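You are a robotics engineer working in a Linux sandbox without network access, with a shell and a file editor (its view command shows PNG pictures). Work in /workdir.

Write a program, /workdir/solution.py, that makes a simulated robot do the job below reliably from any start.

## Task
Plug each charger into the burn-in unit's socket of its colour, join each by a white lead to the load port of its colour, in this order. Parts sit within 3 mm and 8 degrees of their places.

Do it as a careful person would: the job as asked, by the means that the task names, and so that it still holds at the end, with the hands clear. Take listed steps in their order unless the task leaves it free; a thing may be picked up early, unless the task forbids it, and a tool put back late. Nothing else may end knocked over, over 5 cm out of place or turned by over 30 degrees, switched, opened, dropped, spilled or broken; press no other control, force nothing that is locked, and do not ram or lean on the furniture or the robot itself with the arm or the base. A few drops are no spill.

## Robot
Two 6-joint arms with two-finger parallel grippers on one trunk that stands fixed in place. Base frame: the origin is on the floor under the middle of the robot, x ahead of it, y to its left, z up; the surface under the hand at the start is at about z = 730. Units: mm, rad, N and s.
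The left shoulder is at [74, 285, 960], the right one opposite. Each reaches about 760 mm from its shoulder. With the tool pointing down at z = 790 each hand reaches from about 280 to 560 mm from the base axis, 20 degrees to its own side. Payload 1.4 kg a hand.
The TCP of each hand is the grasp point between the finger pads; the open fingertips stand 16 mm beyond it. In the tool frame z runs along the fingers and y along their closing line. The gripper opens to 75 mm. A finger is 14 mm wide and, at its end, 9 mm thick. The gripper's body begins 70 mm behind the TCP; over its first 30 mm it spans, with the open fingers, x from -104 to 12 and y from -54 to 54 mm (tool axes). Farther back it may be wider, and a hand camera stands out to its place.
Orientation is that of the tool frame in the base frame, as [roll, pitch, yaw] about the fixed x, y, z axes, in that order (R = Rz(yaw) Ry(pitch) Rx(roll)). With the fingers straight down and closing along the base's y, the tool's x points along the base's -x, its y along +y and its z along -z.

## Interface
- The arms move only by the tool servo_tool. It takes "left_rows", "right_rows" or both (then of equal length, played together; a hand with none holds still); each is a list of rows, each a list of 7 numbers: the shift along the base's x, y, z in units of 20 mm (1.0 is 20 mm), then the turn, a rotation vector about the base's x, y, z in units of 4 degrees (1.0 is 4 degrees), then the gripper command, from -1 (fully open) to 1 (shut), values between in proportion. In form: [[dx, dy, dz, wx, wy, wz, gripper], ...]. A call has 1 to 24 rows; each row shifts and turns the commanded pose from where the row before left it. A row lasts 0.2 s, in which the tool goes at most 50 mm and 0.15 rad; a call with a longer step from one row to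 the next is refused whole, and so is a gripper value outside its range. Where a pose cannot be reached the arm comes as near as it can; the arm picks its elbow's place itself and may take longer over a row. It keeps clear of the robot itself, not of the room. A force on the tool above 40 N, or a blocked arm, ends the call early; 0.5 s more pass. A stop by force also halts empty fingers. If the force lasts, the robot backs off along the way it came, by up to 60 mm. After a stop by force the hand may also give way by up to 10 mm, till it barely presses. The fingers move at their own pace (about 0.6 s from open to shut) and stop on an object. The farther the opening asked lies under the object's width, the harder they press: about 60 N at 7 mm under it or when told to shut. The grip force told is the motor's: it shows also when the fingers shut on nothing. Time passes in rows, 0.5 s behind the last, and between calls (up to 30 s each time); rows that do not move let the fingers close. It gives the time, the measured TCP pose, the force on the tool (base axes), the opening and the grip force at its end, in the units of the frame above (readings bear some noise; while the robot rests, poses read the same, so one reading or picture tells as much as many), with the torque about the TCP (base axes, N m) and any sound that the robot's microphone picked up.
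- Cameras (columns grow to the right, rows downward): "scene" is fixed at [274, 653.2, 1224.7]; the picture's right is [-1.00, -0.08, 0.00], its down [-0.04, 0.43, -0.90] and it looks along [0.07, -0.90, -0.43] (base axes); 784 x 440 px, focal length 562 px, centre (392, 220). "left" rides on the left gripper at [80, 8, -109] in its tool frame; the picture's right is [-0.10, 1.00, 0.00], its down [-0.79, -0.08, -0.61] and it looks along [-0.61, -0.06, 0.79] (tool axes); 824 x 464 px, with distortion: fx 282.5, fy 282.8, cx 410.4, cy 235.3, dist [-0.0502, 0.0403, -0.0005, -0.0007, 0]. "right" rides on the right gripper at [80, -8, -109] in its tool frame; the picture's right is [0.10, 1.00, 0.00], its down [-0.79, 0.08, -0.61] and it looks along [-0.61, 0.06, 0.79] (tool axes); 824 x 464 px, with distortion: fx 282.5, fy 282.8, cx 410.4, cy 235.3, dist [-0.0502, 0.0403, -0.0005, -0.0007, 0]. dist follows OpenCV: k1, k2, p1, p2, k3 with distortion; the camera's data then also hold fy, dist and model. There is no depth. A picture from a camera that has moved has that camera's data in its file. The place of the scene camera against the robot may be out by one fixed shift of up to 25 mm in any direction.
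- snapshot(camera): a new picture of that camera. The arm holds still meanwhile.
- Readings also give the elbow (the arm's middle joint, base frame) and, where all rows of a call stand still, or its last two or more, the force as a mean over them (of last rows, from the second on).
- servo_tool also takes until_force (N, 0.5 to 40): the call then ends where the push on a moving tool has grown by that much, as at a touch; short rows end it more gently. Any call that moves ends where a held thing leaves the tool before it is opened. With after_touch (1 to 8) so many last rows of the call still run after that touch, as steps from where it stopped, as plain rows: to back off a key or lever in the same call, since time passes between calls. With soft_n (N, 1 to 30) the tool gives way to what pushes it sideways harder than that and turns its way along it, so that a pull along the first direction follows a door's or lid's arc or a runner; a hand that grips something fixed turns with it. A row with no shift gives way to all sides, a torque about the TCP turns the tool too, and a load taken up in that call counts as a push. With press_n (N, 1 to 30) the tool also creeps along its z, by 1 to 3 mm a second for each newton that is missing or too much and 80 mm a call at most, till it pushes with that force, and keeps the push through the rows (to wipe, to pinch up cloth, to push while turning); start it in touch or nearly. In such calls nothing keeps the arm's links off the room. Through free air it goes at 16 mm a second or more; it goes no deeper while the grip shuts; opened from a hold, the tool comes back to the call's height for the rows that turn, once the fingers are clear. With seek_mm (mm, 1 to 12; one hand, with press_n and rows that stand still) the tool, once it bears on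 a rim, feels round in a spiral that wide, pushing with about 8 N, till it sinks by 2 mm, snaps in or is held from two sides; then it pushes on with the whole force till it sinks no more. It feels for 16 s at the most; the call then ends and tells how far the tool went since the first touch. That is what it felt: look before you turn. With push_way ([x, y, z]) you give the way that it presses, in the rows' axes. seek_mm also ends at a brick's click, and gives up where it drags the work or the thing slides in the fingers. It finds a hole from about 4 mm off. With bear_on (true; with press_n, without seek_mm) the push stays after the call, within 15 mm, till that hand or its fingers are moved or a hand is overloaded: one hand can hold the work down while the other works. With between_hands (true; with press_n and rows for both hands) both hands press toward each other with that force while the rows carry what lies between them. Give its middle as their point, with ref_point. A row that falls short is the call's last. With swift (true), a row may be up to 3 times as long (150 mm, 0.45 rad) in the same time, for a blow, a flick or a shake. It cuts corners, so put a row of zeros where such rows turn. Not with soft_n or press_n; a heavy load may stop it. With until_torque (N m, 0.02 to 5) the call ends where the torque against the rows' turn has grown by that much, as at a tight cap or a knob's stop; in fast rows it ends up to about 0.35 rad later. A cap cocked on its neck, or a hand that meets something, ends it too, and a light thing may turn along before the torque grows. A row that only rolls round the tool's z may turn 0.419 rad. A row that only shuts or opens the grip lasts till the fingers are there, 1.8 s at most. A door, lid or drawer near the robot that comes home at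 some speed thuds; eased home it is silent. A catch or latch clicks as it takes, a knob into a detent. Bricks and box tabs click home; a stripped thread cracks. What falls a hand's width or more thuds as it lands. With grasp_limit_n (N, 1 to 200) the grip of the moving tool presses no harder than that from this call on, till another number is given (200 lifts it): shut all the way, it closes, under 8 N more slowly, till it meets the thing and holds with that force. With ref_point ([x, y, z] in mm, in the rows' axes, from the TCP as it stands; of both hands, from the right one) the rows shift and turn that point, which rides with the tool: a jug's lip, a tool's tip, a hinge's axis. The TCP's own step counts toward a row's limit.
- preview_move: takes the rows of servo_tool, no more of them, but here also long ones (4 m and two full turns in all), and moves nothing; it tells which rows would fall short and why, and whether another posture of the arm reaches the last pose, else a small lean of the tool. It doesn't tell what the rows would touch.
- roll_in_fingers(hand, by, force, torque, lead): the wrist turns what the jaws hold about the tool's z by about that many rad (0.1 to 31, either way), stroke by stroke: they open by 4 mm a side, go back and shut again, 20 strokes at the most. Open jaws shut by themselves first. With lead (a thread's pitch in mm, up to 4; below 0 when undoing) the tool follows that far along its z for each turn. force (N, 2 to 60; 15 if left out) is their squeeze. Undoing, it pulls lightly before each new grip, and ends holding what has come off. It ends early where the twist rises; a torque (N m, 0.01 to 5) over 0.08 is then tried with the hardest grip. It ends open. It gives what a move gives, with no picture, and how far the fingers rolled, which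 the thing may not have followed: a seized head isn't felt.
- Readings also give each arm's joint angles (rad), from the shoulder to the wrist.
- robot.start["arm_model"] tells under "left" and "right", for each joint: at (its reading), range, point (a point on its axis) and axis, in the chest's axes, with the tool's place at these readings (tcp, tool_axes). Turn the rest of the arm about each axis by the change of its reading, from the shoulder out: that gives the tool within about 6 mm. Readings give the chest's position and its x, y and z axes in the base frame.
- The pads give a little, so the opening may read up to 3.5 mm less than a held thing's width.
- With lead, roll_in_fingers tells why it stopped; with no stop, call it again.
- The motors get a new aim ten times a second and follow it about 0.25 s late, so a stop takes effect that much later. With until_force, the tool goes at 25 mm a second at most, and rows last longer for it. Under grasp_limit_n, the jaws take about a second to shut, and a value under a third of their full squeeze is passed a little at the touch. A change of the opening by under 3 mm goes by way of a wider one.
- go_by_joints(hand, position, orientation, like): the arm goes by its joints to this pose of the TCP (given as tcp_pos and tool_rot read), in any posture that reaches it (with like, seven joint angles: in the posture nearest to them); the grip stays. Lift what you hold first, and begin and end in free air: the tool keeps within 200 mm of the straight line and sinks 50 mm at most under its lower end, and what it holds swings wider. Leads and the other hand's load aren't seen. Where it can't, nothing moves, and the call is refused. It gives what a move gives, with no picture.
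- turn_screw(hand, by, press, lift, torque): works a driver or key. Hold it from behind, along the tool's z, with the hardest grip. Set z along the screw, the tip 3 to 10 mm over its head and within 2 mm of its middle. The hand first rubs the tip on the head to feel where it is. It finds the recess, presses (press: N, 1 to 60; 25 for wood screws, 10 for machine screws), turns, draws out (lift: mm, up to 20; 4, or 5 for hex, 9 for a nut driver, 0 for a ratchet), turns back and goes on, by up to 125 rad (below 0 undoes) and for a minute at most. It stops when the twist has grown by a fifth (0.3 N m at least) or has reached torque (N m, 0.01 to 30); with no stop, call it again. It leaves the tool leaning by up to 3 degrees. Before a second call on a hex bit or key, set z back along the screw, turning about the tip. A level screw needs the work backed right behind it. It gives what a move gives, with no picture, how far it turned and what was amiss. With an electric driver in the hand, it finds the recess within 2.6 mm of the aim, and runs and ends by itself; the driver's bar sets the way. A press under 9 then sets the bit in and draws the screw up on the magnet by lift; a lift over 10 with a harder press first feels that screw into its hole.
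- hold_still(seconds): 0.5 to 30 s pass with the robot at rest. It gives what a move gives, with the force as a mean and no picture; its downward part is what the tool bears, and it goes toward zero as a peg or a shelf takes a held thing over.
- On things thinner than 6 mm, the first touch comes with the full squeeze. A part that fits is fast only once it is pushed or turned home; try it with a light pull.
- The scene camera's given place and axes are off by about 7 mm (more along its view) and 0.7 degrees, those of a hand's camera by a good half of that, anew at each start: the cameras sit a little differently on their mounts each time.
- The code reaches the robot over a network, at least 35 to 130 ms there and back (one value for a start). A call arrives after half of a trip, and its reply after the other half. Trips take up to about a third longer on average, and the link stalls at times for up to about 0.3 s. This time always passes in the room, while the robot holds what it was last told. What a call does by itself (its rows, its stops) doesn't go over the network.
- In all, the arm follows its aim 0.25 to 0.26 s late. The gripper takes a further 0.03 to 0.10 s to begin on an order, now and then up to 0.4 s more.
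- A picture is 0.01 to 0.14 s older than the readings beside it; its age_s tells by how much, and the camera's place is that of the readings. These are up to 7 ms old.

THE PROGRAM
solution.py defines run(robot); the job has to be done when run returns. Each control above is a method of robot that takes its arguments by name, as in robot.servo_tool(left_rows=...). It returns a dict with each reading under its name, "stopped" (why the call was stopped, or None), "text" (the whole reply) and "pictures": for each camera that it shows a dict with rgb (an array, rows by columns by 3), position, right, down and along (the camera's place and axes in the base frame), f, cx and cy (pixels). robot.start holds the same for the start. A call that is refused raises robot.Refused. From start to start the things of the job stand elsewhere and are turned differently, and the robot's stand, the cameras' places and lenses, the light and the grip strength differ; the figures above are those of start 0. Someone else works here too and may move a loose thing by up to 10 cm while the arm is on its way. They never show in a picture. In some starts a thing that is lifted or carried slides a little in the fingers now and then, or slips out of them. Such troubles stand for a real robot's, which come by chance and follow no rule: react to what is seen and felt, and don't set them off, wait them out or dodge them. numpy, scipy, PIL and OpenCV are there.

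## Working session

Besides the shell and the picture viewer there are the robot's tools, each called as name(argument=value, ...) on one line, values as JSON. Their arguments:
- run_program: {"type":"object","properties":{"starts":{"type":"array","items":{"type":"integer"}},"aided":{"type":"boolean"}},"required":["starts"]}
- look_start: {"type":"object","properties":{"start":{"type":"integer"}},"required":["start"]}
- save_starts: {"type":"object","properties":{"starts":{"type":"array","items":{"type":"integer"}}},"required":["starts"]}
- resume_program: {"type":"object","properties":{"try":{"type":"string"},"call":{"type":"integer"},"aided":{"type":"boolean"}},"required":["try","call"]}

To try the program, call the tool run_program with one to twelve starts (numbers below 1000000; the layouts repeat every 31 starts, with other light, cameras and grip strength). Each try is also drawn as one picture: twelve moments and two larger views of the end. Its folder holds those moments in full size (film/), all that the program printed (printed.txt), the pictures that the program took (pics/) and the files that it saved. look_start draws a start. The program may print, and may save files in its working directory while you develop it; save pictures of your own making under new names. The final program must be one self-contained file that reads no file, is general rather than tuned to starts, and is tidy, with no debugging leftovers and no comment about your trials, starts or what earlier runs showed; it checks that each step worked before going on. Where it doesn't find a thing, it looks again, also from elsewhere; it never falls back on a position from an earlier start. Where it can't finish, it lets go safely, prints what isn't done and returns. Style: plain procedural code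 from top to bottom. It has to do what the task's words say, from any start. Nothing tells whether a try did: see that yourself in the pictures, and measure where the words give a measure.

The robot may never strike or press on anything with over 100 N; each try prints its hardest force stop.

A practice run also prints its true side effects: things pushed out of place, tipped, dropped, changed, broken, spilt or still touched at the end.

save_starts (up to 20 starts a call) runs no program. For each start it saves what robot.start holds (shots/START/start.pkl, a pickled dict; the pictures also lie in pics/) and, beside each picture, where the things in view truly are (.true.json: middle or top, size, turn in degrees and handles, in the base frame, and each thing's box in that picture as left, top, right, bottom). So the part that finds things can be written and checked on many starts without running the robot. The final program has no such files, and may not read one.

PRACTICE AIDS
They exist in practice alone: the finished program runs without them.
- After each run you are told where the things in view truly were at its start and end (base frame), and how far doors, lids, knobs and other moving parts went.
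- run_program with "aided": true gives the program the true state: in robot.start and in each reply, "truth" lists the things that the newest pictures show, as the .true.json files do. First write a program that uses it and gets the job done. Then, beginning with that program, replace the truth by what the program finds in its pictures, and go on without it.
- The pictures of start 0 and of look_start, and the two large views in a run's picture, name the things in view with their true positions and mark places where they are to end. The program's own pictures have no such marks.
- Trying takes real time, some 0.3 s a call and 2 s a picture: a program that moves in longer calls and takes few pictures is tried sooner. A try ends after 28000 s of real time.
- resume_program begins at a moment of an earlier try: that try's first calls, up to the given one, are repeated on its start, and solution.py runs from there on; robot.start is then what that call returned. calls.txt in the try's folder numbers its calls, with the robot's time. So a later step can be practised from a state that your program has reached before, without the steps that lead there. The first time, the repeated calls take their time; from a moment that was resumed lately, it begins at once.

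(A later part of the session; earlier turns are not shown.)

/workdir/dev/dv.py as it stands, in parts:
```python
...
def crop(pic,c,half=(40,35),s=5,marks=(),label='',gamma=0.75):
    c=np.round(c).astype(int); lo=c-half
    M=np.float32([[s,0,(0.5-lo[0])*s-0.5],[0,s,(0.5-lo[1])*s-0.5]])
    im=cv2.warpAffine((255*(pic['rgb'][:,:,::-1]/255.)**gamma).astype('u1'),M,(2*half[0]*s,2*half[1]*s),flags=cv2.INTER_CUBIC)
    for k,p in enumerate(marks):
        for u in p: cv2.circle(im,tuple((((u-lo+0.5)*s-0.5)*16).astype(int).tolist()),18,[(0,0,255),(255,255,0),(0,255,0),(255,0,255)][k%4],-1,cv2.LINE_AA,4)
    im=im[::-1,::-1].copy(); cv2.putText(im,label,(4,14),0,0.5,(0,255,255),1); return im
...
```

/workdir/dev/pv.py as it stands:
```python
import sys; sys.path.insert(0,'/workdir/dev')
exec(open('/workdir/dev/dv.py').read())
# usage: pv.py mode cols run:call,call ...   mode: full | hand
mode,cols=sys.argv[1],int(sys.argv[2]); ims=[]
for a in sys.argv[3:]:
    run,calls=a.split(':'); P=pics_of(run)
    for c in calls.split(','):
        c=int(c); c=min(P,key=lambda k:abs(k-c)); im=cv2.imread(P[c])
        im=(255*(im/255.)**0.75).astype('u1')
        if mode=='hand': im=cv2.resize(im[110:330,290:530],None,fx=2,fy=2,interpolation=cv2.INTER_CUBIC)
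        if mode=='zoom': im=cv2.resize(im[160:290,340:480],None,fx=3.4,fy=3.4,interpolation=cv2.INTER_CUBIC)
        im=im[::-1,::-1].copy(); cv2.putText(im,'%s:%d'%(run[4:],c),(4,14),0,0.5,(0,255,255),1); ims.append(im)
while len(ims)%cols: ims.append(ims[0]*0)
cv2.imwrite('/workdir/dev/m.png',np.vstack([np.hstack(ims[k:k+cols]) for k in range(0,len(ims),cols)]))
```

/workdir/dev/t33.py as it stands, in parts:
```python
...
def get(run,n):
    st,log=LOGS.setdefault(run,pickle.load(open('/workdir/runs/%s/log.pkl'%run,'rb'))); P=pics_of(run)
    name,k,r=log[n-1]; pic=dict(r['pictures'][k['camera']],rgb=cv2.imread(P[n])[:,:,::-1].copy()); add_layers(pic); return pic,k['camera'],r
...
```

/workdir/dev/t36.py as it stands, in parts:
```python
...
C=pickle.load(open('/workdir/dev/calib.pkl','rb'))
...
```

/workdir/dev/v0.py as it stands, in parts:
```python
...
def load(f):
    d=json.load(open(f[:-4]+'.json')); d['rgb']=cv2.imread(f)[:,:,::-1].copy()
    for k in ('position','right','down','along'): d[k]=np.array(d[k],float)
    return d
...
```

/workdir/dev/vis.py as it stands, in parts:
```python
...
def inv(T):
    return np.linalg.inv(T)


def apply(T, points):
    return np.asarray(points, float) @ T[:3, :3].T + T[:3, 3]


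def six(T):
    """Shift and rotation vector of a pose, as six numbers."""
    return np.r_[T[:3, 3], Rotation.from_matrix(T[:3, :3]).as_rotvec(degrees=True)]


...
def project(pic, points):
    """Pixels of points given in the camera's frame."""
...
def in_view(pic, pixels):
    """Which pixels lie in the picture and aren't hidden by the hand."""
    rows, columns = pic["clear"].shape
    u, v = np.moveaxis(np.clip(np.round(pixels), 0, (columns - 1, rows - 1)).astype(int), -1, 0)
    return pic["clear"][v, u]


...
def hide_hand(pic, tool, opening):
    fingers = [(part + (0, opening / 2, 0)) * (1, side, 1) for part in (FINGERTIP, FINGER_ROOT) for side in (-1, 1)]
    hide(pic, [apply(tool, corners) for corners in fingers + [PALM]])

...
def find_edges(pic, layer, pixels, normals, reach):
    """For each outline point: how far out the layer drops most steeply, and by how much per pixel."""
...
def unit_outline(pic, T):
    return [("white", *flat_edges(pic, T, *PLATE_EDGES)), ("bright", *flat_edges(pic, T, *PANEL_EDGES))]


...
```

View /workdir/dev/m.png

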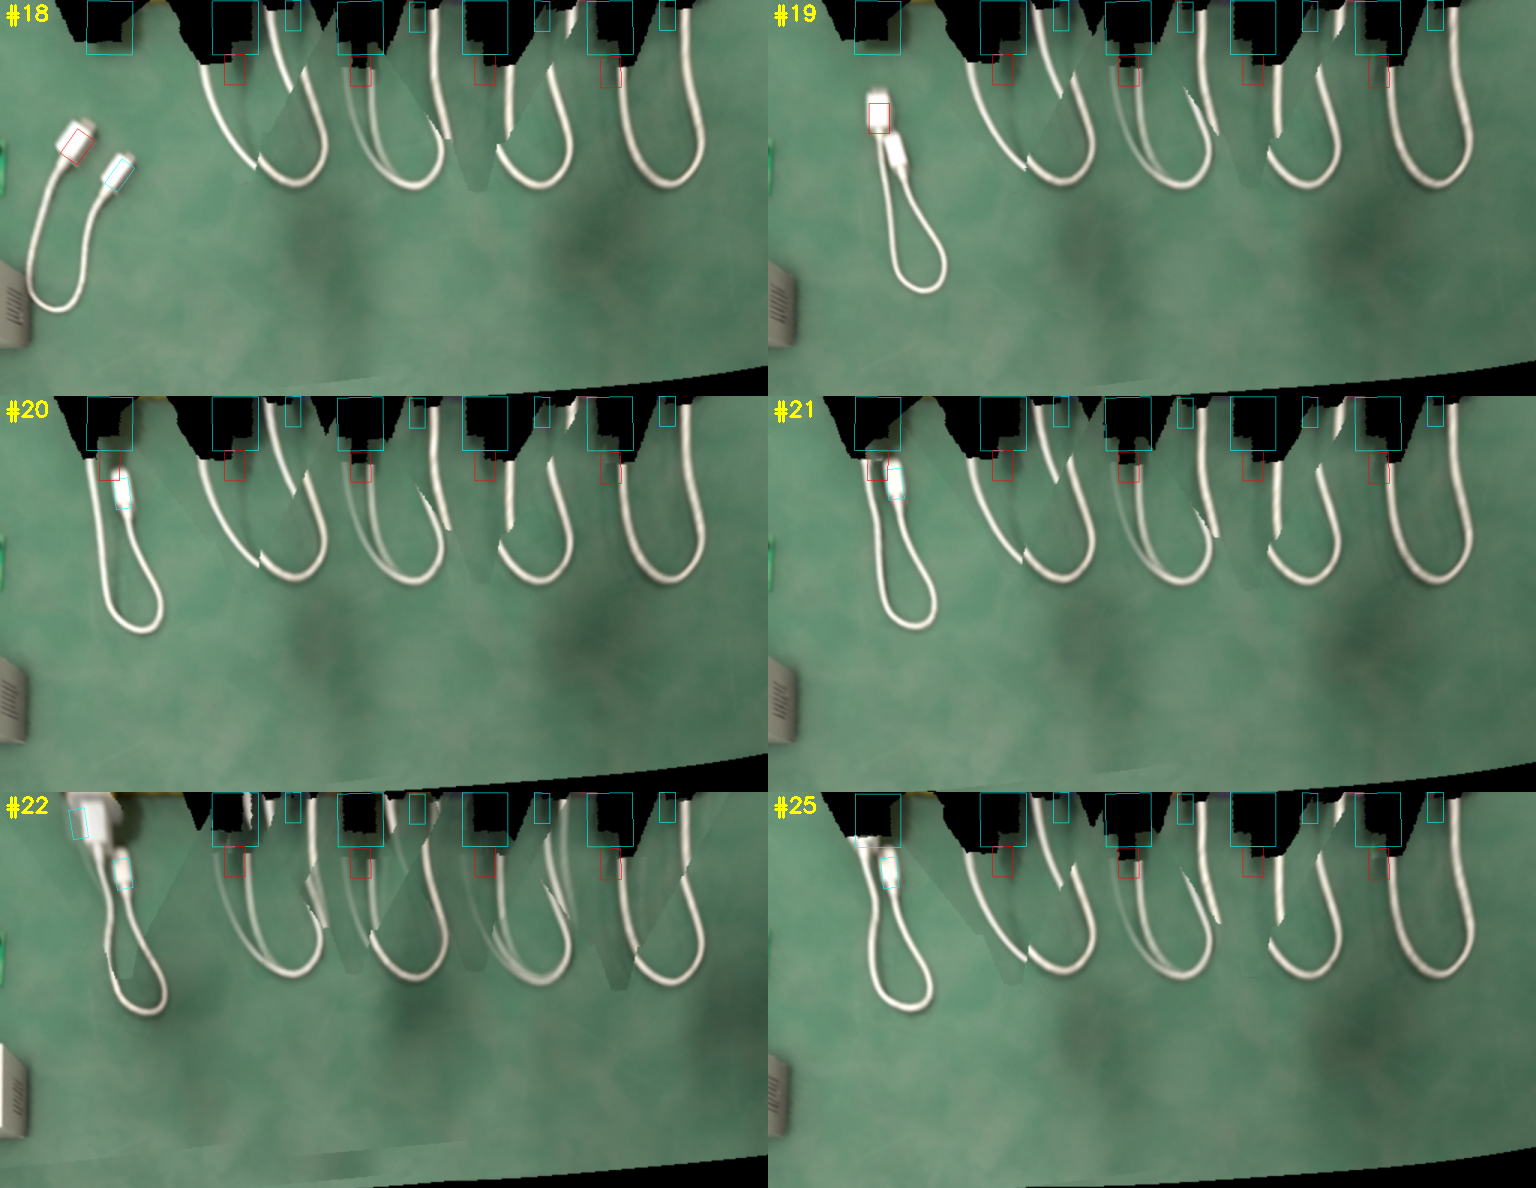

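```bash
cd /workdir; for s in 13 14 17 32 33 34 36 37 39 42; do python dev/ev.py 020_start$s | sed -E 's/( S\.[0-9]+){3,}/ S*/' | grep -vE '^[0-9]+ P (charger [a-z]+|wide|narrow) \[[^]]*\] to -?[0-9]+ (left|right) ov [0-2] at 0 :\.{3,5} G[0-9.]+ H\.[0-9]+\([^)]*\)( -?[0-9]+){1,7} [0-9]+s S' | grep -v STATE | cut -c1-220; done
```

```text
== 020_start13
165 P wide [-178 -241 30. ] to -207 ov at 0 :
165   S right wide [-178 -241 30. ] [-120. -208. 0.] [-18 0. 160. ] 0 :... G15.8 S.00
186 P wide [-119 -207 -1] to -207 right ov 0 at 1 :... G15.7 H.98(0.6,-1.1,-0.5) -10 3 4 8 10s S.93 S.19
242 P narrow [-57 -99 -7] to -152 right ov 0 at 0 :... G11.3 H.86(-1.9,-0.9,-0.2) -9 2 5 5 5 5 5 6 H.89(-1.9,-1.2,0.) -8 2 2 6s S.90 S.00
320 P narrow [-186 -3 -15] to -48 ov at 0 :
320   S right narrow [-186 -3 -15] [-120. -48. 0.] [-13. 0. 180.] 0 :... G11.6 S.05
343 P narrow [-122. -47 0] to -48 right ov 0 at 1 :... G11.4 H.92(-0.2,-1.3,-0.) -8 2 4 7s S.73 S.00
453 P narrow [-163 207 -37] to 159 right ov 7 at 0 :
453   S right narrow [-163 207 -37] [-120. 160. 0.] [-18 0. 160. ] 0 :... G11.8 S.14
475 P narrow [-120 159 -0] to 159 right ov 0 at 1 :... G11.8 H.79(-0.2,-0.9,0.2) -10 1 1 2 6s S.74 S.00
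END 542 1184.9
== 020_start14
10   S right charger pink [ -68 -141 -38] [-105. -155. 0.] [-25 0. 160. ] 0 :... G37.2 S.01
133   S right charger orange [-47 181 25] [-74. -66. 0.] [-30 0. 140. ] 0 :... G37.4 S.05
220 P wide [-183 -235 8] to -208 right ov 0 at 0 :......... S.00
244 P wide [-182 -235 9] to -208 right ov 5 at 1 :
244   S right wide [-182 -235 9] [-120. -208. 0.] [-18 0. 160. ] 0 :... G16.0 S*
272 P wide [-126 -208 -4] to -208 right ov 0 at 2 :..... G15.9 H.98(2.1,-0.7,-2.2) -6 3 8 9s S.86 S.32
304 P narrow [-164 -285 -70] to -256 right ov 0 at 0 :....... G11.9 H.76(0.8,-0.4,-0.3) -6 1 5s S.76 S.00
366 P narrow [-160 -170 -72] to -152 right ov 0 at 0 :... G11.6 H.00(-1.7,-1.2,-2.3) S.17
388 P narrow [-116 -158 -20] to -152 right ov 0 at 1 :... G11.8 H.83(-1.2,-0.9,-0.1) -7 2 4 6s S.78 S.00
558 P narrow [-201 143 -90] to 159 left ov 3 at 0 :
558   S left narrow [-201 143 -90] [-120. 160. 0.] [-18 0. 160. ] 0 :... G11.7 S.12
583 P narrow [-104 160. -22] to 159 left ov 0 at 1 :... G11.7 H.00(0.1,-1.3,-0.4) -6 1 4 7s S*
END 620 1509.7
== 020_start17
106   S right charger orange [-62 154 -24] [-50. 23. 0.] [-25 0. 160. ] 0 :... G37.0 S.21
253 P narrow [-183 -111 5] to -152 right ov 0 at 0 :..x G11.6 H.83(0.7,-0.9,0.1) -7 1 2 4 8s S.80 S.00
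END 488 1090.4
== 020_start32
10   S right charger pink [ -48 -135 -23] [ -61. -174. 0.] [-25 0. 160. ] 0 :... G37.1 S.00
31 P charger purple [-51 75 12. ] to -104 right ov 0 at 0 :... G37.0 H.75(-0.2,-1.1,0.) -7 1 5 7 9 11 12 14 16s S.85 S.06
133   S right charger orange [-42 187 -17] [-74. -55. 0.] [-30 0. 140. ] 0 :... G36.9 S.03
218 P wide [-172 -185 -4] to -208 ov at 0 :
218   S right wide [-172 -185 -4] [-120. -208. 0.] [-13. 0. 180.] 0 :... G15.7 S.00
240 P wide [-123 -211 -19] to -208 right ov 0 at 1 :... G15.4 H.00(-1.3,-1.,-3.8) -7 2 7 9s S.94 S.22
350 P wide [-192. -1 5] to 0 ov at 0 :
350   S right wide [-192. -1 5] [-120. 0. 0.] [-13. 0. 180.] 0 :... G15.6 S.00
372 P wide [-124 -5 -22] to 0 right ov 0 at 1 :... G15.7 H.88(-0.2,-1.5,-0.3) -8 3 9s S.92 S.09
398 P narrow [-177 -64 -78] to -48 ov at 0 :
398   S right narrow [-177 -64 -78] [-120. -48. 0.] [-18 0. 160. ] 0 :... G11.6 S.11
420 P narrow [-116 -53 -17] to -48 right ov 0 at 1 :... G11.6 H.88(-0.7,-0.7,-0.1) -8 2 5 7s S.72 S.02
476 P narrow [-146 34 -59] to 55 ov at 0 :
476   S right narrow [-146 34 -59] [-105. 54. 0.] [-18 0. 160. ] 0 :... G11.7 S.08
498 P narrow [-98 46 -23] to 55 right ov 0 at 1 :... G12.0 H.78(-1.7,-1.4,0.5) -8 2 4 6 6 6 6 6s S.74 S.17
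560 P wide [-161 269 87] to 208 right ov 0 at 0 :.uu G15.6 H.00(-0.8,-0.9,-0.) -6 0 0 4 5s S*
END 599 1382.0
== 020_start33
10   S right charger purple [-64 80 1] [-51. -54. 0.] [-25 0. 160. ] 0 :.x
21   S right charger purple [-35 77 2] [-49. -54. 0.] [-30 0. 140. ] 0 :..... G37.3 S.05
146   S left charger orange [-60 177. -21] [-74. 81. 0.] [-25 0. 160. ] 0 :... G37.1 S.08
468 P wide [-141 186 -15] to 208 left ov 0 at 0 :... G15.5 H.99(0.2,-1.2,-1.8) -1s 2 1 4 8s S.94 S.14
500 P narrow [-146 135 -58] to 159 left ov 4 at 0 :
500   S right narrow [-146 135 -58] [-101. 158. 0.] [-18 0. 160. ] 0 :... G12.0 S.11
523 P narrow [-95 152 -22. ] to 159 left ov 0 at 1 :... G11.9 H.96(-0.,-0.5,-1.5) -5 1 4s S*
END 558 1317.4
== 020_start34
10   S right charger pink [ -33 -139. -0] [ -39. -290. 0.] [-30 0. 140. ] 0 :... G37.4 S.16
129   S right charger orange [-68 178 -1] [-51. 38. 0.] [-25 0. 160. ] 0 :.... G37.2 S.23
152 P charger yellow [-70 -27 -8] to 208 left ov 0 at 0 :.... G37.2 H.77(2.2,-0.3,-0.8) -4 1 5 7 8 8 9 10 10 12s S.88 S.09
374 P narrow [-161 -63 -71] to -48 ov at 0 :
374   S right narrow [-161 -63 -71] [-120. -48. 0.] [-18 0. 160. ] 0 :... G11.6 S.10
396 P narrow [-112 -54 -22] to -48 right ov 0 at 1 :... G11.6 H.94(-0.2,-1.3,0.4) -8 4 8s S.90 S.05
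450 P narrow [-118 51 -38] to 55 right ov 0 at 0 :... G11.4 H.89(-1.,-1.5,0.3) -5 3 7 7 7 7 7 7 S.78 7s S.70 S.29
501 P narrow [-138 208 13] to 159 left ov 0 at 0 :....... G11.7 H.00(-0.6,-0.6,-3.6) S.23
533 P narrow [-117 158 -0] to 159 left ov 0 at 1 :.... G11.8 H.87(-1.9,-2.9,0.5) -12 4 5s S.73 S.00
563 P wide [-142 255 78. ] to 209 ov at 0 :
563   S right wide [-142 255 78. ] [-111. 212. 0.] [-18 0. 160. ] 0 :...... G15.6 S*
602 P wide [-101 218 18] to 209 left ov 0 at 2 :... G15.6 H.00(-2.,-1.,-0.5) -13 -10 S*
637 P wide [-101 202 15] to 209 left ov 0 at 3 :... G15.2 H.97(-1.5,-1.3,2.9) -16 -3 -10 S*
674 P wide [-104 192 17] to 209 left ov 0 at 4 :... G15.7 H.76(-1.3,-1.5,0.8) -15 -7 S*
709 P wide [-121 216 26] to 209 left ov 0 at 5 :... G15.7 H.84(2.5,-1.6,1.7) -15 -4 0 4 6s S*
END 748 1849.4
== 020_start36
10   S right charger pink [ -69 -128. 13] [-115. -199. 0.] [-25 0. 160. ] 0 :... G37.1 S.11
31 P charger purple [-59. 87 -2] to -104 right ov 0 at 0 :... G37.1 H.94(0.4,-1.,0.4) -7 1 4 7 9 11 11 12 13 14 16s S.87 S.21
73 P charger blue [ -39 -197 -8] to 104 right ov 0 at 0 :..x G36.9 H.88(-1.2,-0.9,-0.) -8 4 9 11 12 12 16s S.87 S.18
143   S right charger orange [-38 186 14] [-50. 37. 0.] [-30 0. 140. ] 0 :... G37.0 S.16
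312 P narrow [-163. -165 -65] to -152 right ov 0 at 0 :... G11.7 H.85(-2.5,-1.8,0.5) -6 2 1 4 5 6 6 6 6 S.79 8s S.82 S.00
447 P narrow [-189 30 -87] to 55 ov at 0 :
447   S left narrow [-189 30 -87] [-123. 91. 0.] [-18 0. 160. ] 0 :.... G11.8 S.07
476 P narrow [-115 87 -1. ] to 55 right ov 0 at 1 :... G11.5 H.92(-0.1,-1.7,0.1) -8 2 4 7s S.75 S.00
534 P narrow [-135 149 -54. ] to 159 left ov 7 at 0 :
534   S right narrow [-135 149 -54. ] [-144. 138. 0.] [-18 0. 160. ] 0 :... G11.6 S.17
557 P narrow [-138. 132 -28] to 159 right ov 0 at 1 :... G11.6 H.94(-0.7,-1.6,0.2) -8 2 4 7s S*
END 592 1303.6
== 020_start37
10 P charger yellow [-54 -7 15. ] to 208 ov at 0 :
10   S right charger yellow [-54 -7 15. ] [-140. 169. 0.] [-25 0. 160. ] 0 :... G37.0 S.06
70 P charger yellow [-138 169 0] to 208 left ov 0 at 1 :... G37.0 H.97(-0.3,-0.4,-0.6) -10 3 8 10 11 13 15s S.91
106   S right charger purple [-56 70 19] [-51. -71. 0.] [-25 0. 160. ] 0 :..... G37.0 S.15
489 P wide [-112 263 63] to 208 left ov 0 at 0 :... G15.4 H.90(-0.2,-2.3,0.1) 0s 3 6 10s S*
END 526 1154.0
== 020_start39
10   S right charger pink [ -39 -123 -12] [-105. -122. 0.] [-30 0. 140. ] 0 :... G37.4 S.01
133   S left charger orange [-37 162 -3] [-74. 49. 0.] [-25 0. 160. ] 0 :... G37.2 S.04
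157 P charger yellow [-37 -12 2] to 208 ov at 0 :
157   S right charger yellow [-37 -12 2] [-71. 184. 0.] [-25 0. 160. ] 0 :... G37.3 S.05
212 P charger yellow [-69 188 1] to 208 left ov 0 at 1 :..... G36.8 H.93(0.8,-0.1,-0.3) -7 3 8 11 11 11 15s S.90
422 P narrow [-162 98 2] to 55 right ov 0 at 0 :... G11.5 H.94(0.6,-1.4,-1.) -9 2 2 3 1 2 2 2 H.94(0.9,-2.1,0.9) -11 3 3 3 8s S.65 S.00
END 565 1296.3
== 020_start42
10   S right charger pink [ -43 -124 -6] [ -50. -274. 0.] [-25 0. 160. ] 0 :.x
21   S right charger pink [ -58 -156 -21] [ -51. -274. 0.] [-30 0. 140. ] 0 :... G37.0 S.15
104 P charger pink [ -49 -274 0] to -208 right ov 0 at 0 :... G37.4 H.93(-2.6,-1.,0.6) -6 0 0 3 6 10 11 14 16s S.88
142   S left charger orange [-51 165 -18] [-75. 66. 0.] [-25 0. 160. ] 0 :... G36.9 S.23
262 P narrow [-196. -265 -92] to -256 right ov 0 at 0 :... G11.3 H.87(0.1,-0.9,-3.6) -6 2 6 6 6 5 6 6 H.97(0.2,-1.7,-1.4) -9 2 2 1 2 5 7s S.87 S.00
510 P narrow [-169 153 -73] to 159 left ov 9 at 0 :
510   S left narrow [-169 153 -73] [-120. 160. 0.] [-18 0. 160. ] 0 :... G11.6 S.27
535 P narrow [-115 155 -25. ] to 159 left ov 0 at 1 :........ S*
565 P narrow [-115 154 -25] to 159 left ov 5 at 2 :
565   S right narrow [-115 154 -25] [-115. 158. 0.] [-18 0. 160. ] 0 :... G11.7 S*
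594 P narrow [-109 154 -19] to 159 left ov 5 at 3 :..... G11.7 H.82(-0.6,-1.4,-0.5) -5 -1 2 4s S*
END 635 1519.7
```

```bash
cd /workdir; awk '/^[0-9]+ /{n=$1} n>=495 && n<=748' runs/020_start34/out.txt | grep -v "seated? \(narrow\|wide\|charger\) U[0-9.]* [0-9.]* q0.[6-9]" | sed -E 's/stopped in row ([0-9]+).*got/row \1/' | cut -c1-190; python dev/pv.py hand 4 020_start34:510,520,615,617,619,650,652,654,687,689,724,726
```

```text
501 t=1134 SURVEY ['U1.00 1.1', 'U0.99 3.6']
  table #17 wi(-148,249,13)86 na(-138,208,13)77
  seated? narrow U1.00 1.1 q0.29 [ 0.6 -0.   0.1 -0.   0.3  0.1]
PLUG IN narrow None [-138.8  208.7   13.9] to 159 left overlap 0 attempt 0
505  pick U0.91 3.5 q0.84 [-138.9  208.3    1.7   14.7] roll 0 off [-5.3  2.  69.4  0.6 -0.  -1.2] F [-0.5  0.1  2.3] na[417, 93, 735] y14.0 t90
507  pick U0.73 0.9 q0.78 [-138.9  207.9    1.8   13.6] roll 0 off [ 0.3  0.1 14.   0.4 -0.1  1.4] F [-0.7  1.2  0.1] na[417, 93, 735] y14.0 t90
508    STOP left row 17 [-2.7  1.1  3.5]
509  pick U0.67 5.9 q0.59 [-138.9  207.9    2.1   12.8] roll 0 off [ 7.8  0.7  1.1 -0.1 -0.6  1. ] F [-2.7  1.1  3.5] na[417, 93, 735] y14.0 t90
511  pick U0.75 2.3 q0.78 [-139.   208.6    2.1   13.4] roll 0 off [ 2.7 -1.1 13.4 -0.4 -0.4  0. ] F [ 1.4 -0.7 -1.5] na[417, 93, 735] y14.0 t90
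512    STOP left row 20 [-2.4 -0.1  3.5]
513  pick U0.71 6.6 q0.52 [-138.9  208.3    2.3   13.7] roll 0 off [-5.5  3.7  1.6  1.2  0.3  0.6] F [-2.4 -0.1  3.5] na[417, 93, 735] y14.0 t90
515  pick U0.72 4.1 q0.81 [-138.9  208.3    1.7   13.7] roll 0 off [ 2.8  0.5 11.6 -0.1 -0.1 -0.6] F [ 0.5 -0.5 -1.8] na[417, 93, 735] y14.0 t90
516    STOP left row 21 [-3.6  0.4  5.6]
517  pick U0.73 1.3 q0.57 [-138.9  208.2    1.8   13.1] roll 0 off [ 0.2  2.1  0.7  0.5  0.5 -0. ] F [-3.6  0.4  5.6] na[417, 93, 735] y14.0 t90
  straddled [-0.2 -2.1 -0.7 -0.4]
  gripped 11.7
  search 0.58 1.00 [-0.4 -0.1  0.2 -0.  -3.2  0. ]
521  in hand q1.00 U0.93 9.8 [-0.2 -0.7 -0.4] -> [-0.6 -0.1 -0.6 -0.  -3.6  0. ] 11.7 na[460, 46, 778] y2.0 t71 [44.8 18.4]
525    STOP left row 16 [-0.8 -0.5  2.5]
533 t=1225 SURVEY ['U1.00 2.9', 'U1.00 2.3']
  table #18 wi(-146,247,26)74 na(-117,158,0)66
  seated? narrow U1.00 2.9 q0.23 [ 0.1 -0.1 -0.  -0.  -0.   0.1]
PLUG IN narrow None [-117.2  158.9   -0.1] to 159 left overlap 0 attempt 1
537  pick U0.89 3.9 q0.83 [-117.3  158.9    3.9    1. ] roll 8 off [-2.5  4.  64.2 -7.7  2.  -2.2] F [-1.   0.3  1.7] na[439, 47, 735] y0.0 t90
539  pick U0.80 2.6 q0.84 [-117.4  159.1    5.3    0.1] roll 0 off [ 4.4 -1.5 14.3  0.   0.1  0.3] F [-0.3  1.1  1.7] na[439, 47, 735] y0.0 t90
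541  pick U0.70 3.1 q0.80 [-117.4  159.7    5.    -0.1] roll 0 off [ 0.3  3.2 10.4  0.3  0.3  0.5] F [ 1.2 -1.3 -1.2] na[439, 47, 735] y0.0 t90
542    STOP left row 24 [-1.   1.3  1.9]
543  pick U0.76 2.0 q0.58 [-117.3  159.3    5.2   -0.2] roll 0 off [ 1.8 -0.7  2.7 -0.3 -0.7  0.4] F [-1.   1.3  1.9] na[439, 47, 735] y0.0 t90
  straddled [-1.8  0.8 -2.7  0.7]
  gripped 11.8
547  in hand q0.87 U0.84 4.3 [-1.8 -2.7  0.7] -> [-1.9 -0.  -2.9  0.   0.5  0. ] 11.8 na[461, 47, 775] y1.0 t71 [41.3 19.8]
549   tip U0.71 6.5 [-11.7  -1.2  -3.4  -0.7   0.4  -0.9] F [-1.5  1.6  0.5] na[541, 44, 753] y0.0 t90 snap
551   tip U0.67 6.2 [ 4.3 -0.4  0.2  0.3  0.6 -0.5] F [-14.1   3.1   4.6] na[553, 48, 757] y0.0 t89 
553   tip U0.70 3.3 [4.7 0.1 0.3 0.4 0.9 0.2] F [-22.5   2.3  10.4] na[554, 48, 757] y0.0 t89 snap
563 t=1309 SURVEY ['U1.00 1.5', 'U1.00 2.2']
  table #19 wi(-142,255,78)83
  costs [[9.1]]
  seated? wide U1.00 1.5 q0.00 [-0.  0. -0.  0. -0.  0.]
PLUG IN wide None [-142.2  255.3   78. ] to 209 None overlap None attempt 0
SET ASIDE right wide None [-142.2  255.3   78. ] [-111.  212.    0.] [-18.5   0.  160. ] 0
569  pick U0.98 3.5 q0.97 [-141.   255.3    5.5   78.7] roll 0 off [-6.8 -0.1 61.2  0.3  1.8 -0.8] F [ 2.2  2.7 -0.5] wi[425, 131, 735] y78.0 t90
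571  pick U0.97 4.1 q0.94 [-141.2  255.8    6.5   78.4] roll 0 off [ 2.4 -2.9 23.9 -0.1 -0.8  0.2] F [-1.6 -2.2  0.2] wi[425, 131, 735] y78.0 t90
573  pick U0.83 1.5 q0.90 [-141.2  256.1    6.3   78.3] roll 0 off [-0.5  1.5 11.4  0.2 -0.3  0.3] F [ 1.7  2.3 -0.1] wi[425, 131, 735] y78.0 t90
574    STOP right row 19 [-4.  -4.1  0.6]
575  pick U0.63 1.4 q0.91 [-141.6  256.2    5.8   78.2] roll 0 off [ 4.5 -1.3  4.7 -0.4 -1.2  0.4] F [-4.  -4.1  0.6] wi[425, 131, 735] y78.0 t90
577  pick U0.73 2.4 q0.92 [-141.5  256.1    5.2   78.4] roll 0 off [-1.7  2.2  8.   0.1  0.1  0.3] F [ 2.8  1.5 -0.8] wi[425, 131, 735] y78.0 t90
579  pick U0.60 1.5 q0.92 [-141.7  256.1    4.9   78.3] roll 0 off [-2.   2.1  2.1  0.1  0.3  0.4] F [-3.9 -4.4  1.3] wi[425, 131, 735] y78.0 t90
  straddled [ 2.  -2.1 -2.1 -0.5]
  gripped 15.6
585    STOP right row 17 [-2.4 -2.9  0.5]
592 t=1380 SURVEY ['U1.00 2.8', 'U0.99 3.6']
  table #20 na(-100,222,18)68
  costs [[], []]
  seated? wide U1.00 2.8 q0.02 [-0. -0. -0.  0.  0. -0.]
602 t=1405 SURVEY ['U1.00 3.0', 'U0.99 3.5', 'U1.00 2.6', 'U1.00 2.2', 'U0.99 1.9']
  table #21 wi(-101,218,18)72
  costs [[4.3]]
  seated? wide U1.00 3.0 q0.00 [ 0.  0.  0.  0.  0. -0.]
PLUG IN wide None [-101.5  218.3   18.2] to 209 left overlap 0 attempt 2
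606  pick U0.82 6.9 q0.76 [-101.9  219.2    8.1   20.3] roll 0 off [-0.7 -2.3 68.8  0.1  0.9 -3.6] F [-0.2  0.7  1. ] wi[456, 102, 737] y20.0 t90
608  pick U0.79 1.5 q0.81 [-102.   218.2    8.6   19.6] roll -5 off [ 2.   0.5 15.2  6.3  0.1  1.3] F [-1.3  1.1  1.4] wi[456, 102, 737] y20.0 t90
609    STOP left row 19 [-1.7  0.4  3.4]
610  pick U0.68 2.2 q0.76 [-102.   218.2    8.8   19.9] roll -6 off [ 0.9  0.2  1.3  6.6 -0.3  0.3] F [-1.7  0.4  3.4] wi[456, 102, 737] y20.0 t90
  straddled [-0.9 -0.4 -1.2  1. ]
  gripped 15.6
  search 0.76 1.00 [-1.1 -0.2  0.2 -0.  -1.6  0. ]
614  in hand q1.00 U0.96 5.9 [-0.9 -1.2  1. ] -> [-2.  -0.2 -1.  -0.  -0.5  0. ] 15.6 wi[462, 97, 775] y2.0 t71 [45.5 18.9]
616   tip U0.77 7.5 [-12.8  -1.9  -2.3  -0.6   0.1  -0.2] F [-1.8  1.7  0.6] wi[501, 95, 750] y-3.0 t91 snap
618   tip U0.79 3.7 [-9.7  3.  -6.4  0.6  2.2 -0.3] F [-12.3  -0.3   7.4] wi[504, 100, 747] y-3.0 t88 
623    STOP left row 12 [-3.6  1.7  4.9]
637 t=1508 SURVEY ['U0.99 2.4', 'U1.00 2.9', 'U1.00 0.9', 'U1.00 2.6', 'U1.00 1.8']
  table #22 wi(-101,202,15)71
  costs [[4.4]]
  seated? wide U0.99 2.4 q0.00 [ 0.  0.  0. -0.  0. -0.]
PLUG IN wide None [-101.5  202.4   15.1] to 209 left overlap 0 attempt 3
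641  pick U0.86 5.9 q0.68 [-101.5  202.4    7.5   13.9] roll -15 off [ -5.9 -18.5  63.9  15.7   0.7   0.4] F [-0.8  0.6  2. ] wi[455, 87, 737] y14.0 t90
643  pick U0.68 4.0 q0.82 [-101.7  202.6   10.    14.1] roll -6 off [ 1.3 -2.9 13.4  5.5 -2.5 -0.3] F [-0.3 -0.4  0.5] wi[455, 87, 737] y14.0 t90
644    STOP left row 14 [-1.3  1.4  1.7]
645  pick U0.65 1.5 q0.69 [-101.6  202.5   10.2   13.3] roll -8 off [ 1.3  2.3  2.2  9.7 -0.2  0.6] F [-1.3  1.4  1.7] wi[455, 87, 737] y14.0 t90
  straddled [-1.3 -2.7 -1.8  0.3]
  gripped 15.2
  search 0.59 0.97 [-0.2 -0.1  0.5 -0.   2.6  0. ]
649  in hand q0.97 U0.93 6.0 [-1.3 -1.8  0.3] -> [-1.5 -0.1 -1.3 -0.   2.9  0. ] 15.2 wi[463, 96, 776] y2.0 t69 [45.6 22. ]
651   tip U0.71 10.0 [-15.7  -1.2  -3.3  -0.5   0.2   0.2] F [-1.8  0.3  1. ] wi[499, 96, 748] y-3.0 t92 
653   tip U0.72 4.3 [-3.   3.6 -6.6  0.1  1.1  0.3] F [-8.2  1.3 -2.4] wi[511, 99, 747] y-3.0 t90 
655   tip U0.75 0.7 [-10.    1.1  -5.    0.8   2.8  -0.5] F [-13.2   2.1   0.4] wi[504, 98, 748] y-3.0 t88 
660    STOP left row 8 [-3.6  1.2  4.7]
674 t=1618 SURVEY ['U0.99 2.8', 'U1.00 2.8', 'U1.00 1.7', 'U1.00 2.3', 'U1.00 1.1']
  table #23 wi(-104,192,17)77
  costs [[4.3]]
  seated? wide U0.99 2.8 q0.01 [ 0.  0.  0. -0.  0. -0.]
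PLUG IN wide None [-104.6  192.1   17.1] to 209 left overlap 0 attempt 4
678  pick U0.89 1.4 q0.73 [-104.2  190.2    7.2   15.7] roll -17 off [ -1.7 -18.5  61.3  17.7   2.6   0.2] F [-1.4  0.8  0.7] wi[451, 74, 737] y17.0 t90
680  pick U0.74 1.4 q0.59 [-104.3  190.     7.7   14.8] roll -23 off [-0.9 -6.3 14.3 23.   4.   1.4] F [0.3 0.7 1. ] wi[451, 74, 737] y17.0 t90
681    STOP left row 16 [-0.8  1.3  0.6]
682  pick U0.69 0.7 q0.77 [-104.5  190.     8.4   16.2] roll -7 off [ 1.3  0.7  1.6  8.  -0.9 -0.1] F [-0.8  1.3  0.6] wi[451, 74, 737] y17.0 t90
  straddled [-1.3 -0.9 -1.5  0.5]
  gripped 15.7
  search 0.76 0.90 [-0.3 -0.2  0.  -0.   1.4  0. ]
686  in hand q0.76 U0.95 5.8 [-1.3 -1.5  0.5] -> [-1.3 -0.2 -1.5 -0.   0.8  0. ] 15.7 wi[463, 99, 779] y2.0 t69 [46.7 19.6]
688   tip U0.75 7.8 [-15.   -2.   -3.   -0.4   0.7  -0.4] F [-2.2  0.9  1.6] wi[496, 95, 750] y-3.0 t90 
690   tip U0.79 3.3 [-7.1  3.9 -9.2  0.4  2.6 -0.6] F [-9.2  1.3 -0.2] wi[503, 100, 746] y-3.0 t87 
695    STOP left row 12 [-1.8 -0.1  6. ]
709 t=1726 SURVEY ['U0.99 2.2', 'U1.00 2.7', 'U1.00 1.5', 'U1.00 1.5', 'U1.00 0.7']
  table #24 wi(-121,216,26)87
  costs [[3.9]]
  seated? wide U0.99 2.2 q0.01 [-0.  0.  0. -0.  0. -0.]
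PLUG IN wide None [-121.6  216.9   26.7] to 209 left overlap 0 attempt 5
713  pick U0.90 6.5 q0.63 [-122.1  218.1    7.8   29.3] roll 0 off [-5.3  2.1 68.   0.4  1.6 -2.9] F [-0.2  0.6  1.5] wi[436, 99, 737] y26.0 t90
715  pick U0.76 1.2 q0.60 [-121.6  217.    11.1   26.5] roll 0 off [-0.8  2.4 12.7  0.1  0.1  2.7] F [-1.1  0.   1.3] wi[436, 99, 737] y26.0 t90
716    STOP left row 13 [-1.5 -0.8  4.1]
717  pick U0.71 5.0 q0.64 [-121.5  216.5   11.6   26.7] roll -7 off [-1.9 -0.2  3.   7.7  1.8  1.1] F [-1.5 -0.8  4.1] wi[436, 99, 737] y26.0 t90
  straddled [ 2.  -0.2 -3.   1.3]
  gripped 15.7
721  in hand q0.84 U0.91 6.0 [ 2.  -3.   1.3] -> [ 2.5 -0.  -1.6  0.   1.7  0. ] 15.6 wi[463, 98, 777] y-1.0 t69 [43.  20.4]
723   tip U0.71 8.9 [-14.8  -1.5  -1.7  -0.7   0.3   0.3] F [-0.8  0.6  1. ] wi[493, 96, 751] y-3.0 t90 
725   tip U0.75 3.9 [-3.9  2.6 -5.4 -0.2  1.1  0.3] F [-10.7   0.7   0.4] wi[504, 99, 750] y-3.0 t89 
727   tip U0.75 1.8 [ 0.1  0.2  1.1 -0.2  0.3  0.1] F [-4.8 -0.9 -1.8] wi[506, 96, 756] y-3.0 t89 
729   tip U0.74 0.6 [ 4.2 -0.4  3.2 -0.2 -0.4  0.4] F [-9.5  1.9  0.1] wi[510, 96, 758] y-3.0 t90 
731   tip U0.74 0.4 [ 6.2  0.3  1.6  0.1 -0.3  0.6] F [-14.8   1.7   1.5] wi[512, 96, 756] y-2.0 t90 snap
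747 t=1828 SURVEY ['U0.99 2.5', 'U1.00 1.1', 'U1.00 1.5', 'U1.00 1.8', 'U1.00 1.4']
  table #25 
END 748 1849.4
```

View /workdir/dev/m.png

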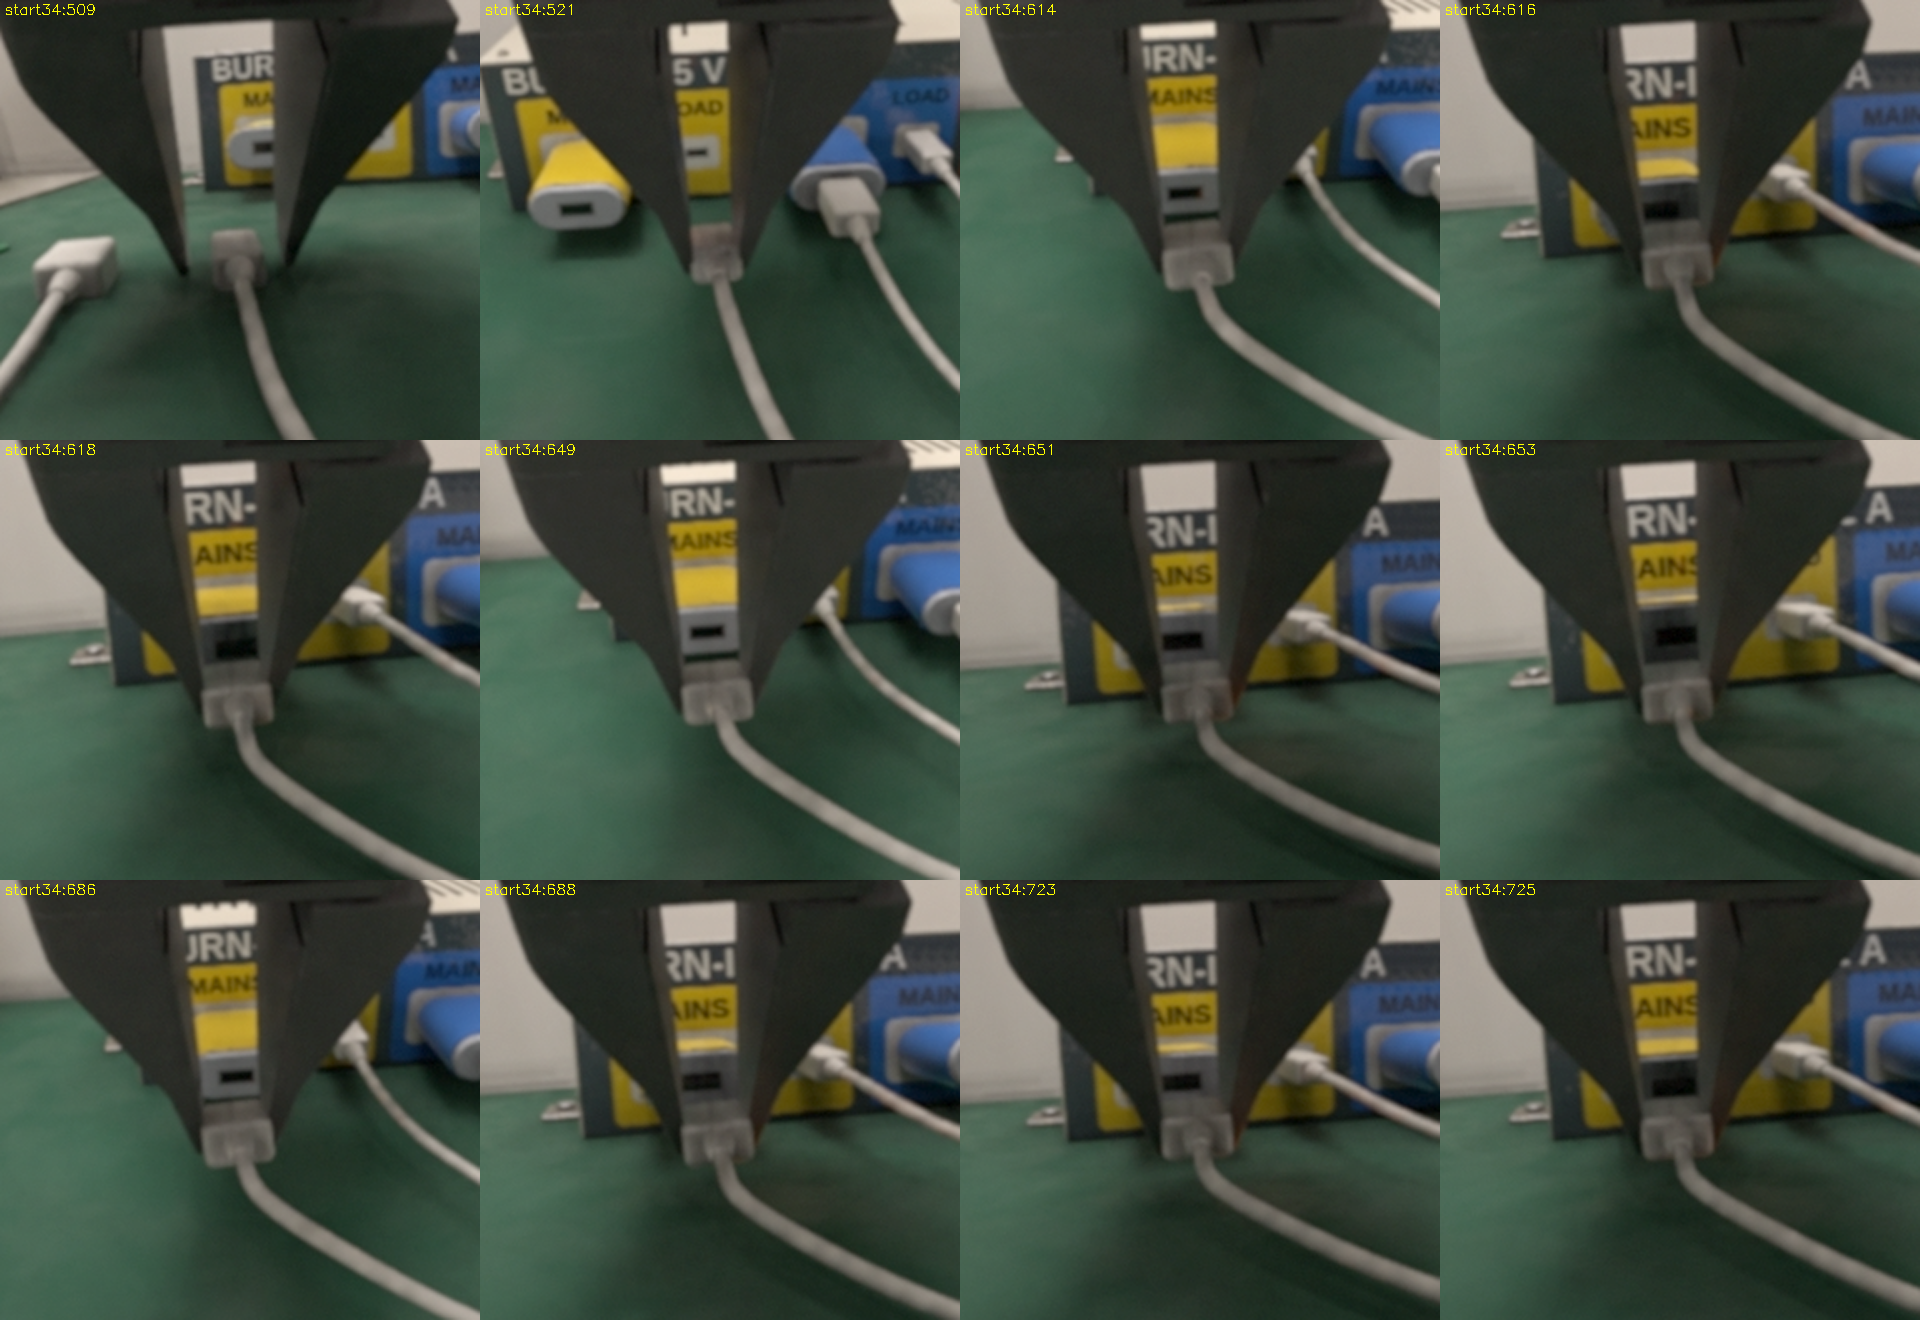

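```bash
cd /workdir; cat dev/replay.py; grep bearings runs/020_start*/out.txt | cut -c1-120; OMP_NUM_THREADS=1 timeout 550 python dev/replay.py 020_start34 | tail -70 | cut -c1-200
```

```text
import sys,re; sys.path.insert(0,'/workdir/dev')
exec(open('/workdir/dev/dv.py').read())
np.set_printoptions(precision=1)
class Fake:
    def snapshot(s,camera): return {'pictures':{camera:s.pic}}
MOUNTS=pickle.load(open('/workdir/dev/mounts.pkl','rb'))
def replay(run,hi=99999):
    st,log=pickle.load(open('/workdir/runs/%s/log.pkl'%run,'rb')); P=pics_of(run)
    L=open('/workdir/runs/%s/out.txt'%run).read().split('\n')
    b=[np.array(re.search(r'\[(.*)\]',l).group(1).split(),float) for l in L if l.startswith('bearings')]
    rb=Fake(); rb.start=st; plugged={}; arms={h:new_arm(rb,h,plugged) for h in('left','right')}
    ev={}; n=0; cur=None
    for l in L:
        m=re.match(r'(\d+) ',l); n=int(m.group(1)) if m else n
        if l.startswith('PLUG IN'): cur=(l.split()[2],int(re.search(r'to (-?\d+)',l).group(1)))
        if 'SURVEY' in l: cur=None
        if 'seated?' in l and cur and float(re.search(r' q([\d.]+)',l).group(1))>0.4: ev[n+4]=cur
    for n,(name,k,r) in enumerate(log[:hi],1):
        if n in ev: kind,y=ev[n]; plugged[kind,y]={'kind':kind,'pose':pose((-0.8-44.1*(kind=='wide'),y,PORT_HEIGHT))}
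        if name=='servo_tool':
            h='left' if 'left_rows' in k else 'right'; take_readings(arms[h],r); arms[h]['grip']=k[h+'_rows'][-1][6]
        if name=='snapshot':
            arm=arms[k['camera']]; rb.pic=dict(r['pictures'][k['camera']],rgb=cv2.imread(P[n])[:,:,::-1].copy())
            if 'mount' not in arm:
                v=b[arm['name']=='right']; arm['mount']=MOUNTS.get((run,arm['name']),pose(v[:3],v[3:])); pic=photo(arm); unit,q=search_unit(pic); note_fix(arm,inv(unit)@inv(arm['mount']),True); continue
            yield n,arm,r
if __name__=='__main__':
    for run in sys.argv[1:]:
        S=[]; out=[]; R={}
        for n,arm,r in replay(run,700):
            pred=in_unit(arm); pic=look(arm); q,d=map(float,pic['note'][1:].split()); S.append((q,d))
            R[n]=(pic['camera'],q,difference(in_unit(arm),pred),arm['mount'],arm['opening'],len(arm['fixes']),arm['miss'])
            if q<0.6 or d>6: out.append('%d:%.2f/%d'%(n,q,d))
        pickle.dump(R,open('/workdir/dev/cam_%s.pkl'%run,'wb'))
        print(run,'pct',np.percentile(S,[5,25,50,90],axis=0).T*[[100],[1]],' '.join(out[:40]),flush=True)
runs/020_start13/out.txt:bearings 1.00 0.99 [  82.5    6.3 -107.   -28.4  -31.4   91.5]
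runs/020_start13/out.txt:bearings 1.00 0.99 [  86.1   -9.1 -111.8  -30.6  -27.8   80.9]
runs/020_start14/out.txt:bearings 0.97 1.00 [  71.4    4.5 -105.3  -28.7  -31.4   91.9]
runs/020_start14/out.txt:bearings 0.71 0.94 [  73.8  -11.3 -104.2  -30.7  -27.7   81.1]
runs/020_start17/out.txt:bearings 0.98 1.00 [  77.     8.5 -101.6  -28.7  -31.3   92. ]
runs/020_start17/out.txt:bearings 0.99 1.00 [  84.1   -5.9 -105.6  -30.7  -27.8   81.1]
runs/020_start19/out.txt:bearings 1.00 0.99 [  77.4    6.3 -107.1  -28.6  -31.4   91.7]
runs/020_start19/out.txt:bearings 0.99 0.96 [  74.    -5.8 -100.9  -30.7  -27.8   81.1]
runs/020_start31/out.txt:bearings 0.99 1.00 [  77.4    5.9 -113.   -28.5  -31.6   91.7]
runs/020_start31/out.txt:bearings 0.99 1.00 [  78.6   -4.3 -106.1  -30.8  -27.8   81.3]
runs/020_start32/out.txt:bearings 1.00 0.98 [  80.2   12.4 -107.4  -28.5  -31.4   91.7]
runs/020_start32/out.txt:bearings 1.00 1.00 [  87.4   -8.2 -114.9  -30.7  -27.8   81. ]
runs/020_start33/out.txt:bearings 0.99 0.98 [  79.7   10.4 -105.5  -28.4  -31.4   91.8]
runs/020_start33/out.txt:bearings 0.99 1.00 [  83.9  -10.6 -112.3  -30.6  -27.8   80.9]
runs/020_start34/out.txt:bearings 1.00 0.88 [  81.2    6.4 -116.2  -28.5  -31.3   91.7]
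runs/020_start34/out.txt:bearings 1.00 1.00 [  80.1   -8.6 -108.4  -30.7  -27.7   81.4]
runs/020_start36/out.txt:bearings 1.00 1.00 [  85.7    9.2 -108.   -28.6  -31.6   91.6]
runs/020_start36/out.txt:bearings 0.99 1.00 [  78.1   -9.9 -104.2  -30.6  -27.9   81. ]
runs/020_start37/out.txt:bearings 1.00 1.00 [  84.     9.5 -116.1  -28.8  -31.3   91.8]
runs/020_start37/out.txt:bearings 1.00 1.00 [  80.5   -8.3 -111.2  -30.7  -27.8   81.1]
runs/020_start39/out.txt:bearings 0.99 1.00 [  74.2   13.  -109.2  -28.6  -31.4   92. ]
runs/020_start39/out.txt:bearings 1.00 1.00 [  80.4  -11.8 -105.9  -30.5  -27.8   81. ]
runs/020_start42/out.txt:bearings 0.99 0.97 [  81.9    4.2 -114.4  -28.6  -31.4   91.8]
runs/020_start42/out.txt:bearings 1.00 1.00 [  75.5   -6.1 -103.9  -30.7  -27.9   81.3]
020_start34 pct [[ 70.   87.   94.5 100. ]
 [  0.4   1.2   1.7   5.8]] 58:0.98/6 92:0.99/7 124:0.95/6 166:0.93/13 190:0.93/8 227:0.99/8 445:0.98/6 481:0.98/8 496:0.98/6 509:0.71/6 521:0.91/7 547:0.92/10 549:0.71/7 557:0.90/6 606:0.83/6 614:0.9
```

```bash
cd /workdir; cat > dev/t50.py <<'E'
import sys
exec(open('/workdir/dev/t33.py').read().split("if __name__")[0])
run='020_start34'; C=pickle.load(open('/workdir/dev/cam_%s.pkl'%run,'rb')); ims=[]
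for n in map(int,sys.argv[1].split(',')):
    pic,h,r=get(run,n); cam,q,d,M,op,nf,miss=C[n]; hide_hand(pic,inv(M),op)
    print(n,q,nf,'miss',miss,'cam',six(cam))
    T=inv(cam); marks=[]; good=[];bad=[]
    for l,X,N in unit_outline(pic,T):
        p=project(pic,apply(T,X)); s,dr=find_edges(pic,l,p,N,1.5); v=in_view(pic,p); ok=(np.abs(s)<0.7)&(dr>5)
        good.append(p[v&ok]); bad.append(p[v&~ok])
    ims.append(crop(pic,(280,300),(280,90),3,[np.vstack(bad),np.vstack(good)],label=str(n)))
cv2.imwrite('/workdir/dev/m.png',np.vstack(ims))
E
python dev/t50.py 614,616,651
```

```text
614 0.95 11 miss [-1.65 -0.2   9.17  0.05  2.73  1.02] cam [-231.83  213.43  144.15   95.35   88.25   50.51]
616 0.79 11 miss [-7.17 -0.57  5.47 -0.34  2.73  1.03] cam [-222.66  220.24   69.29   82.73   71.54   61.54]
651 0.71 12 miss [-10.79  -0.49   6.25  -0.32   3.09   1.38] cam [-230.37  219.25   58.98   80.     69.66   64.05]
```

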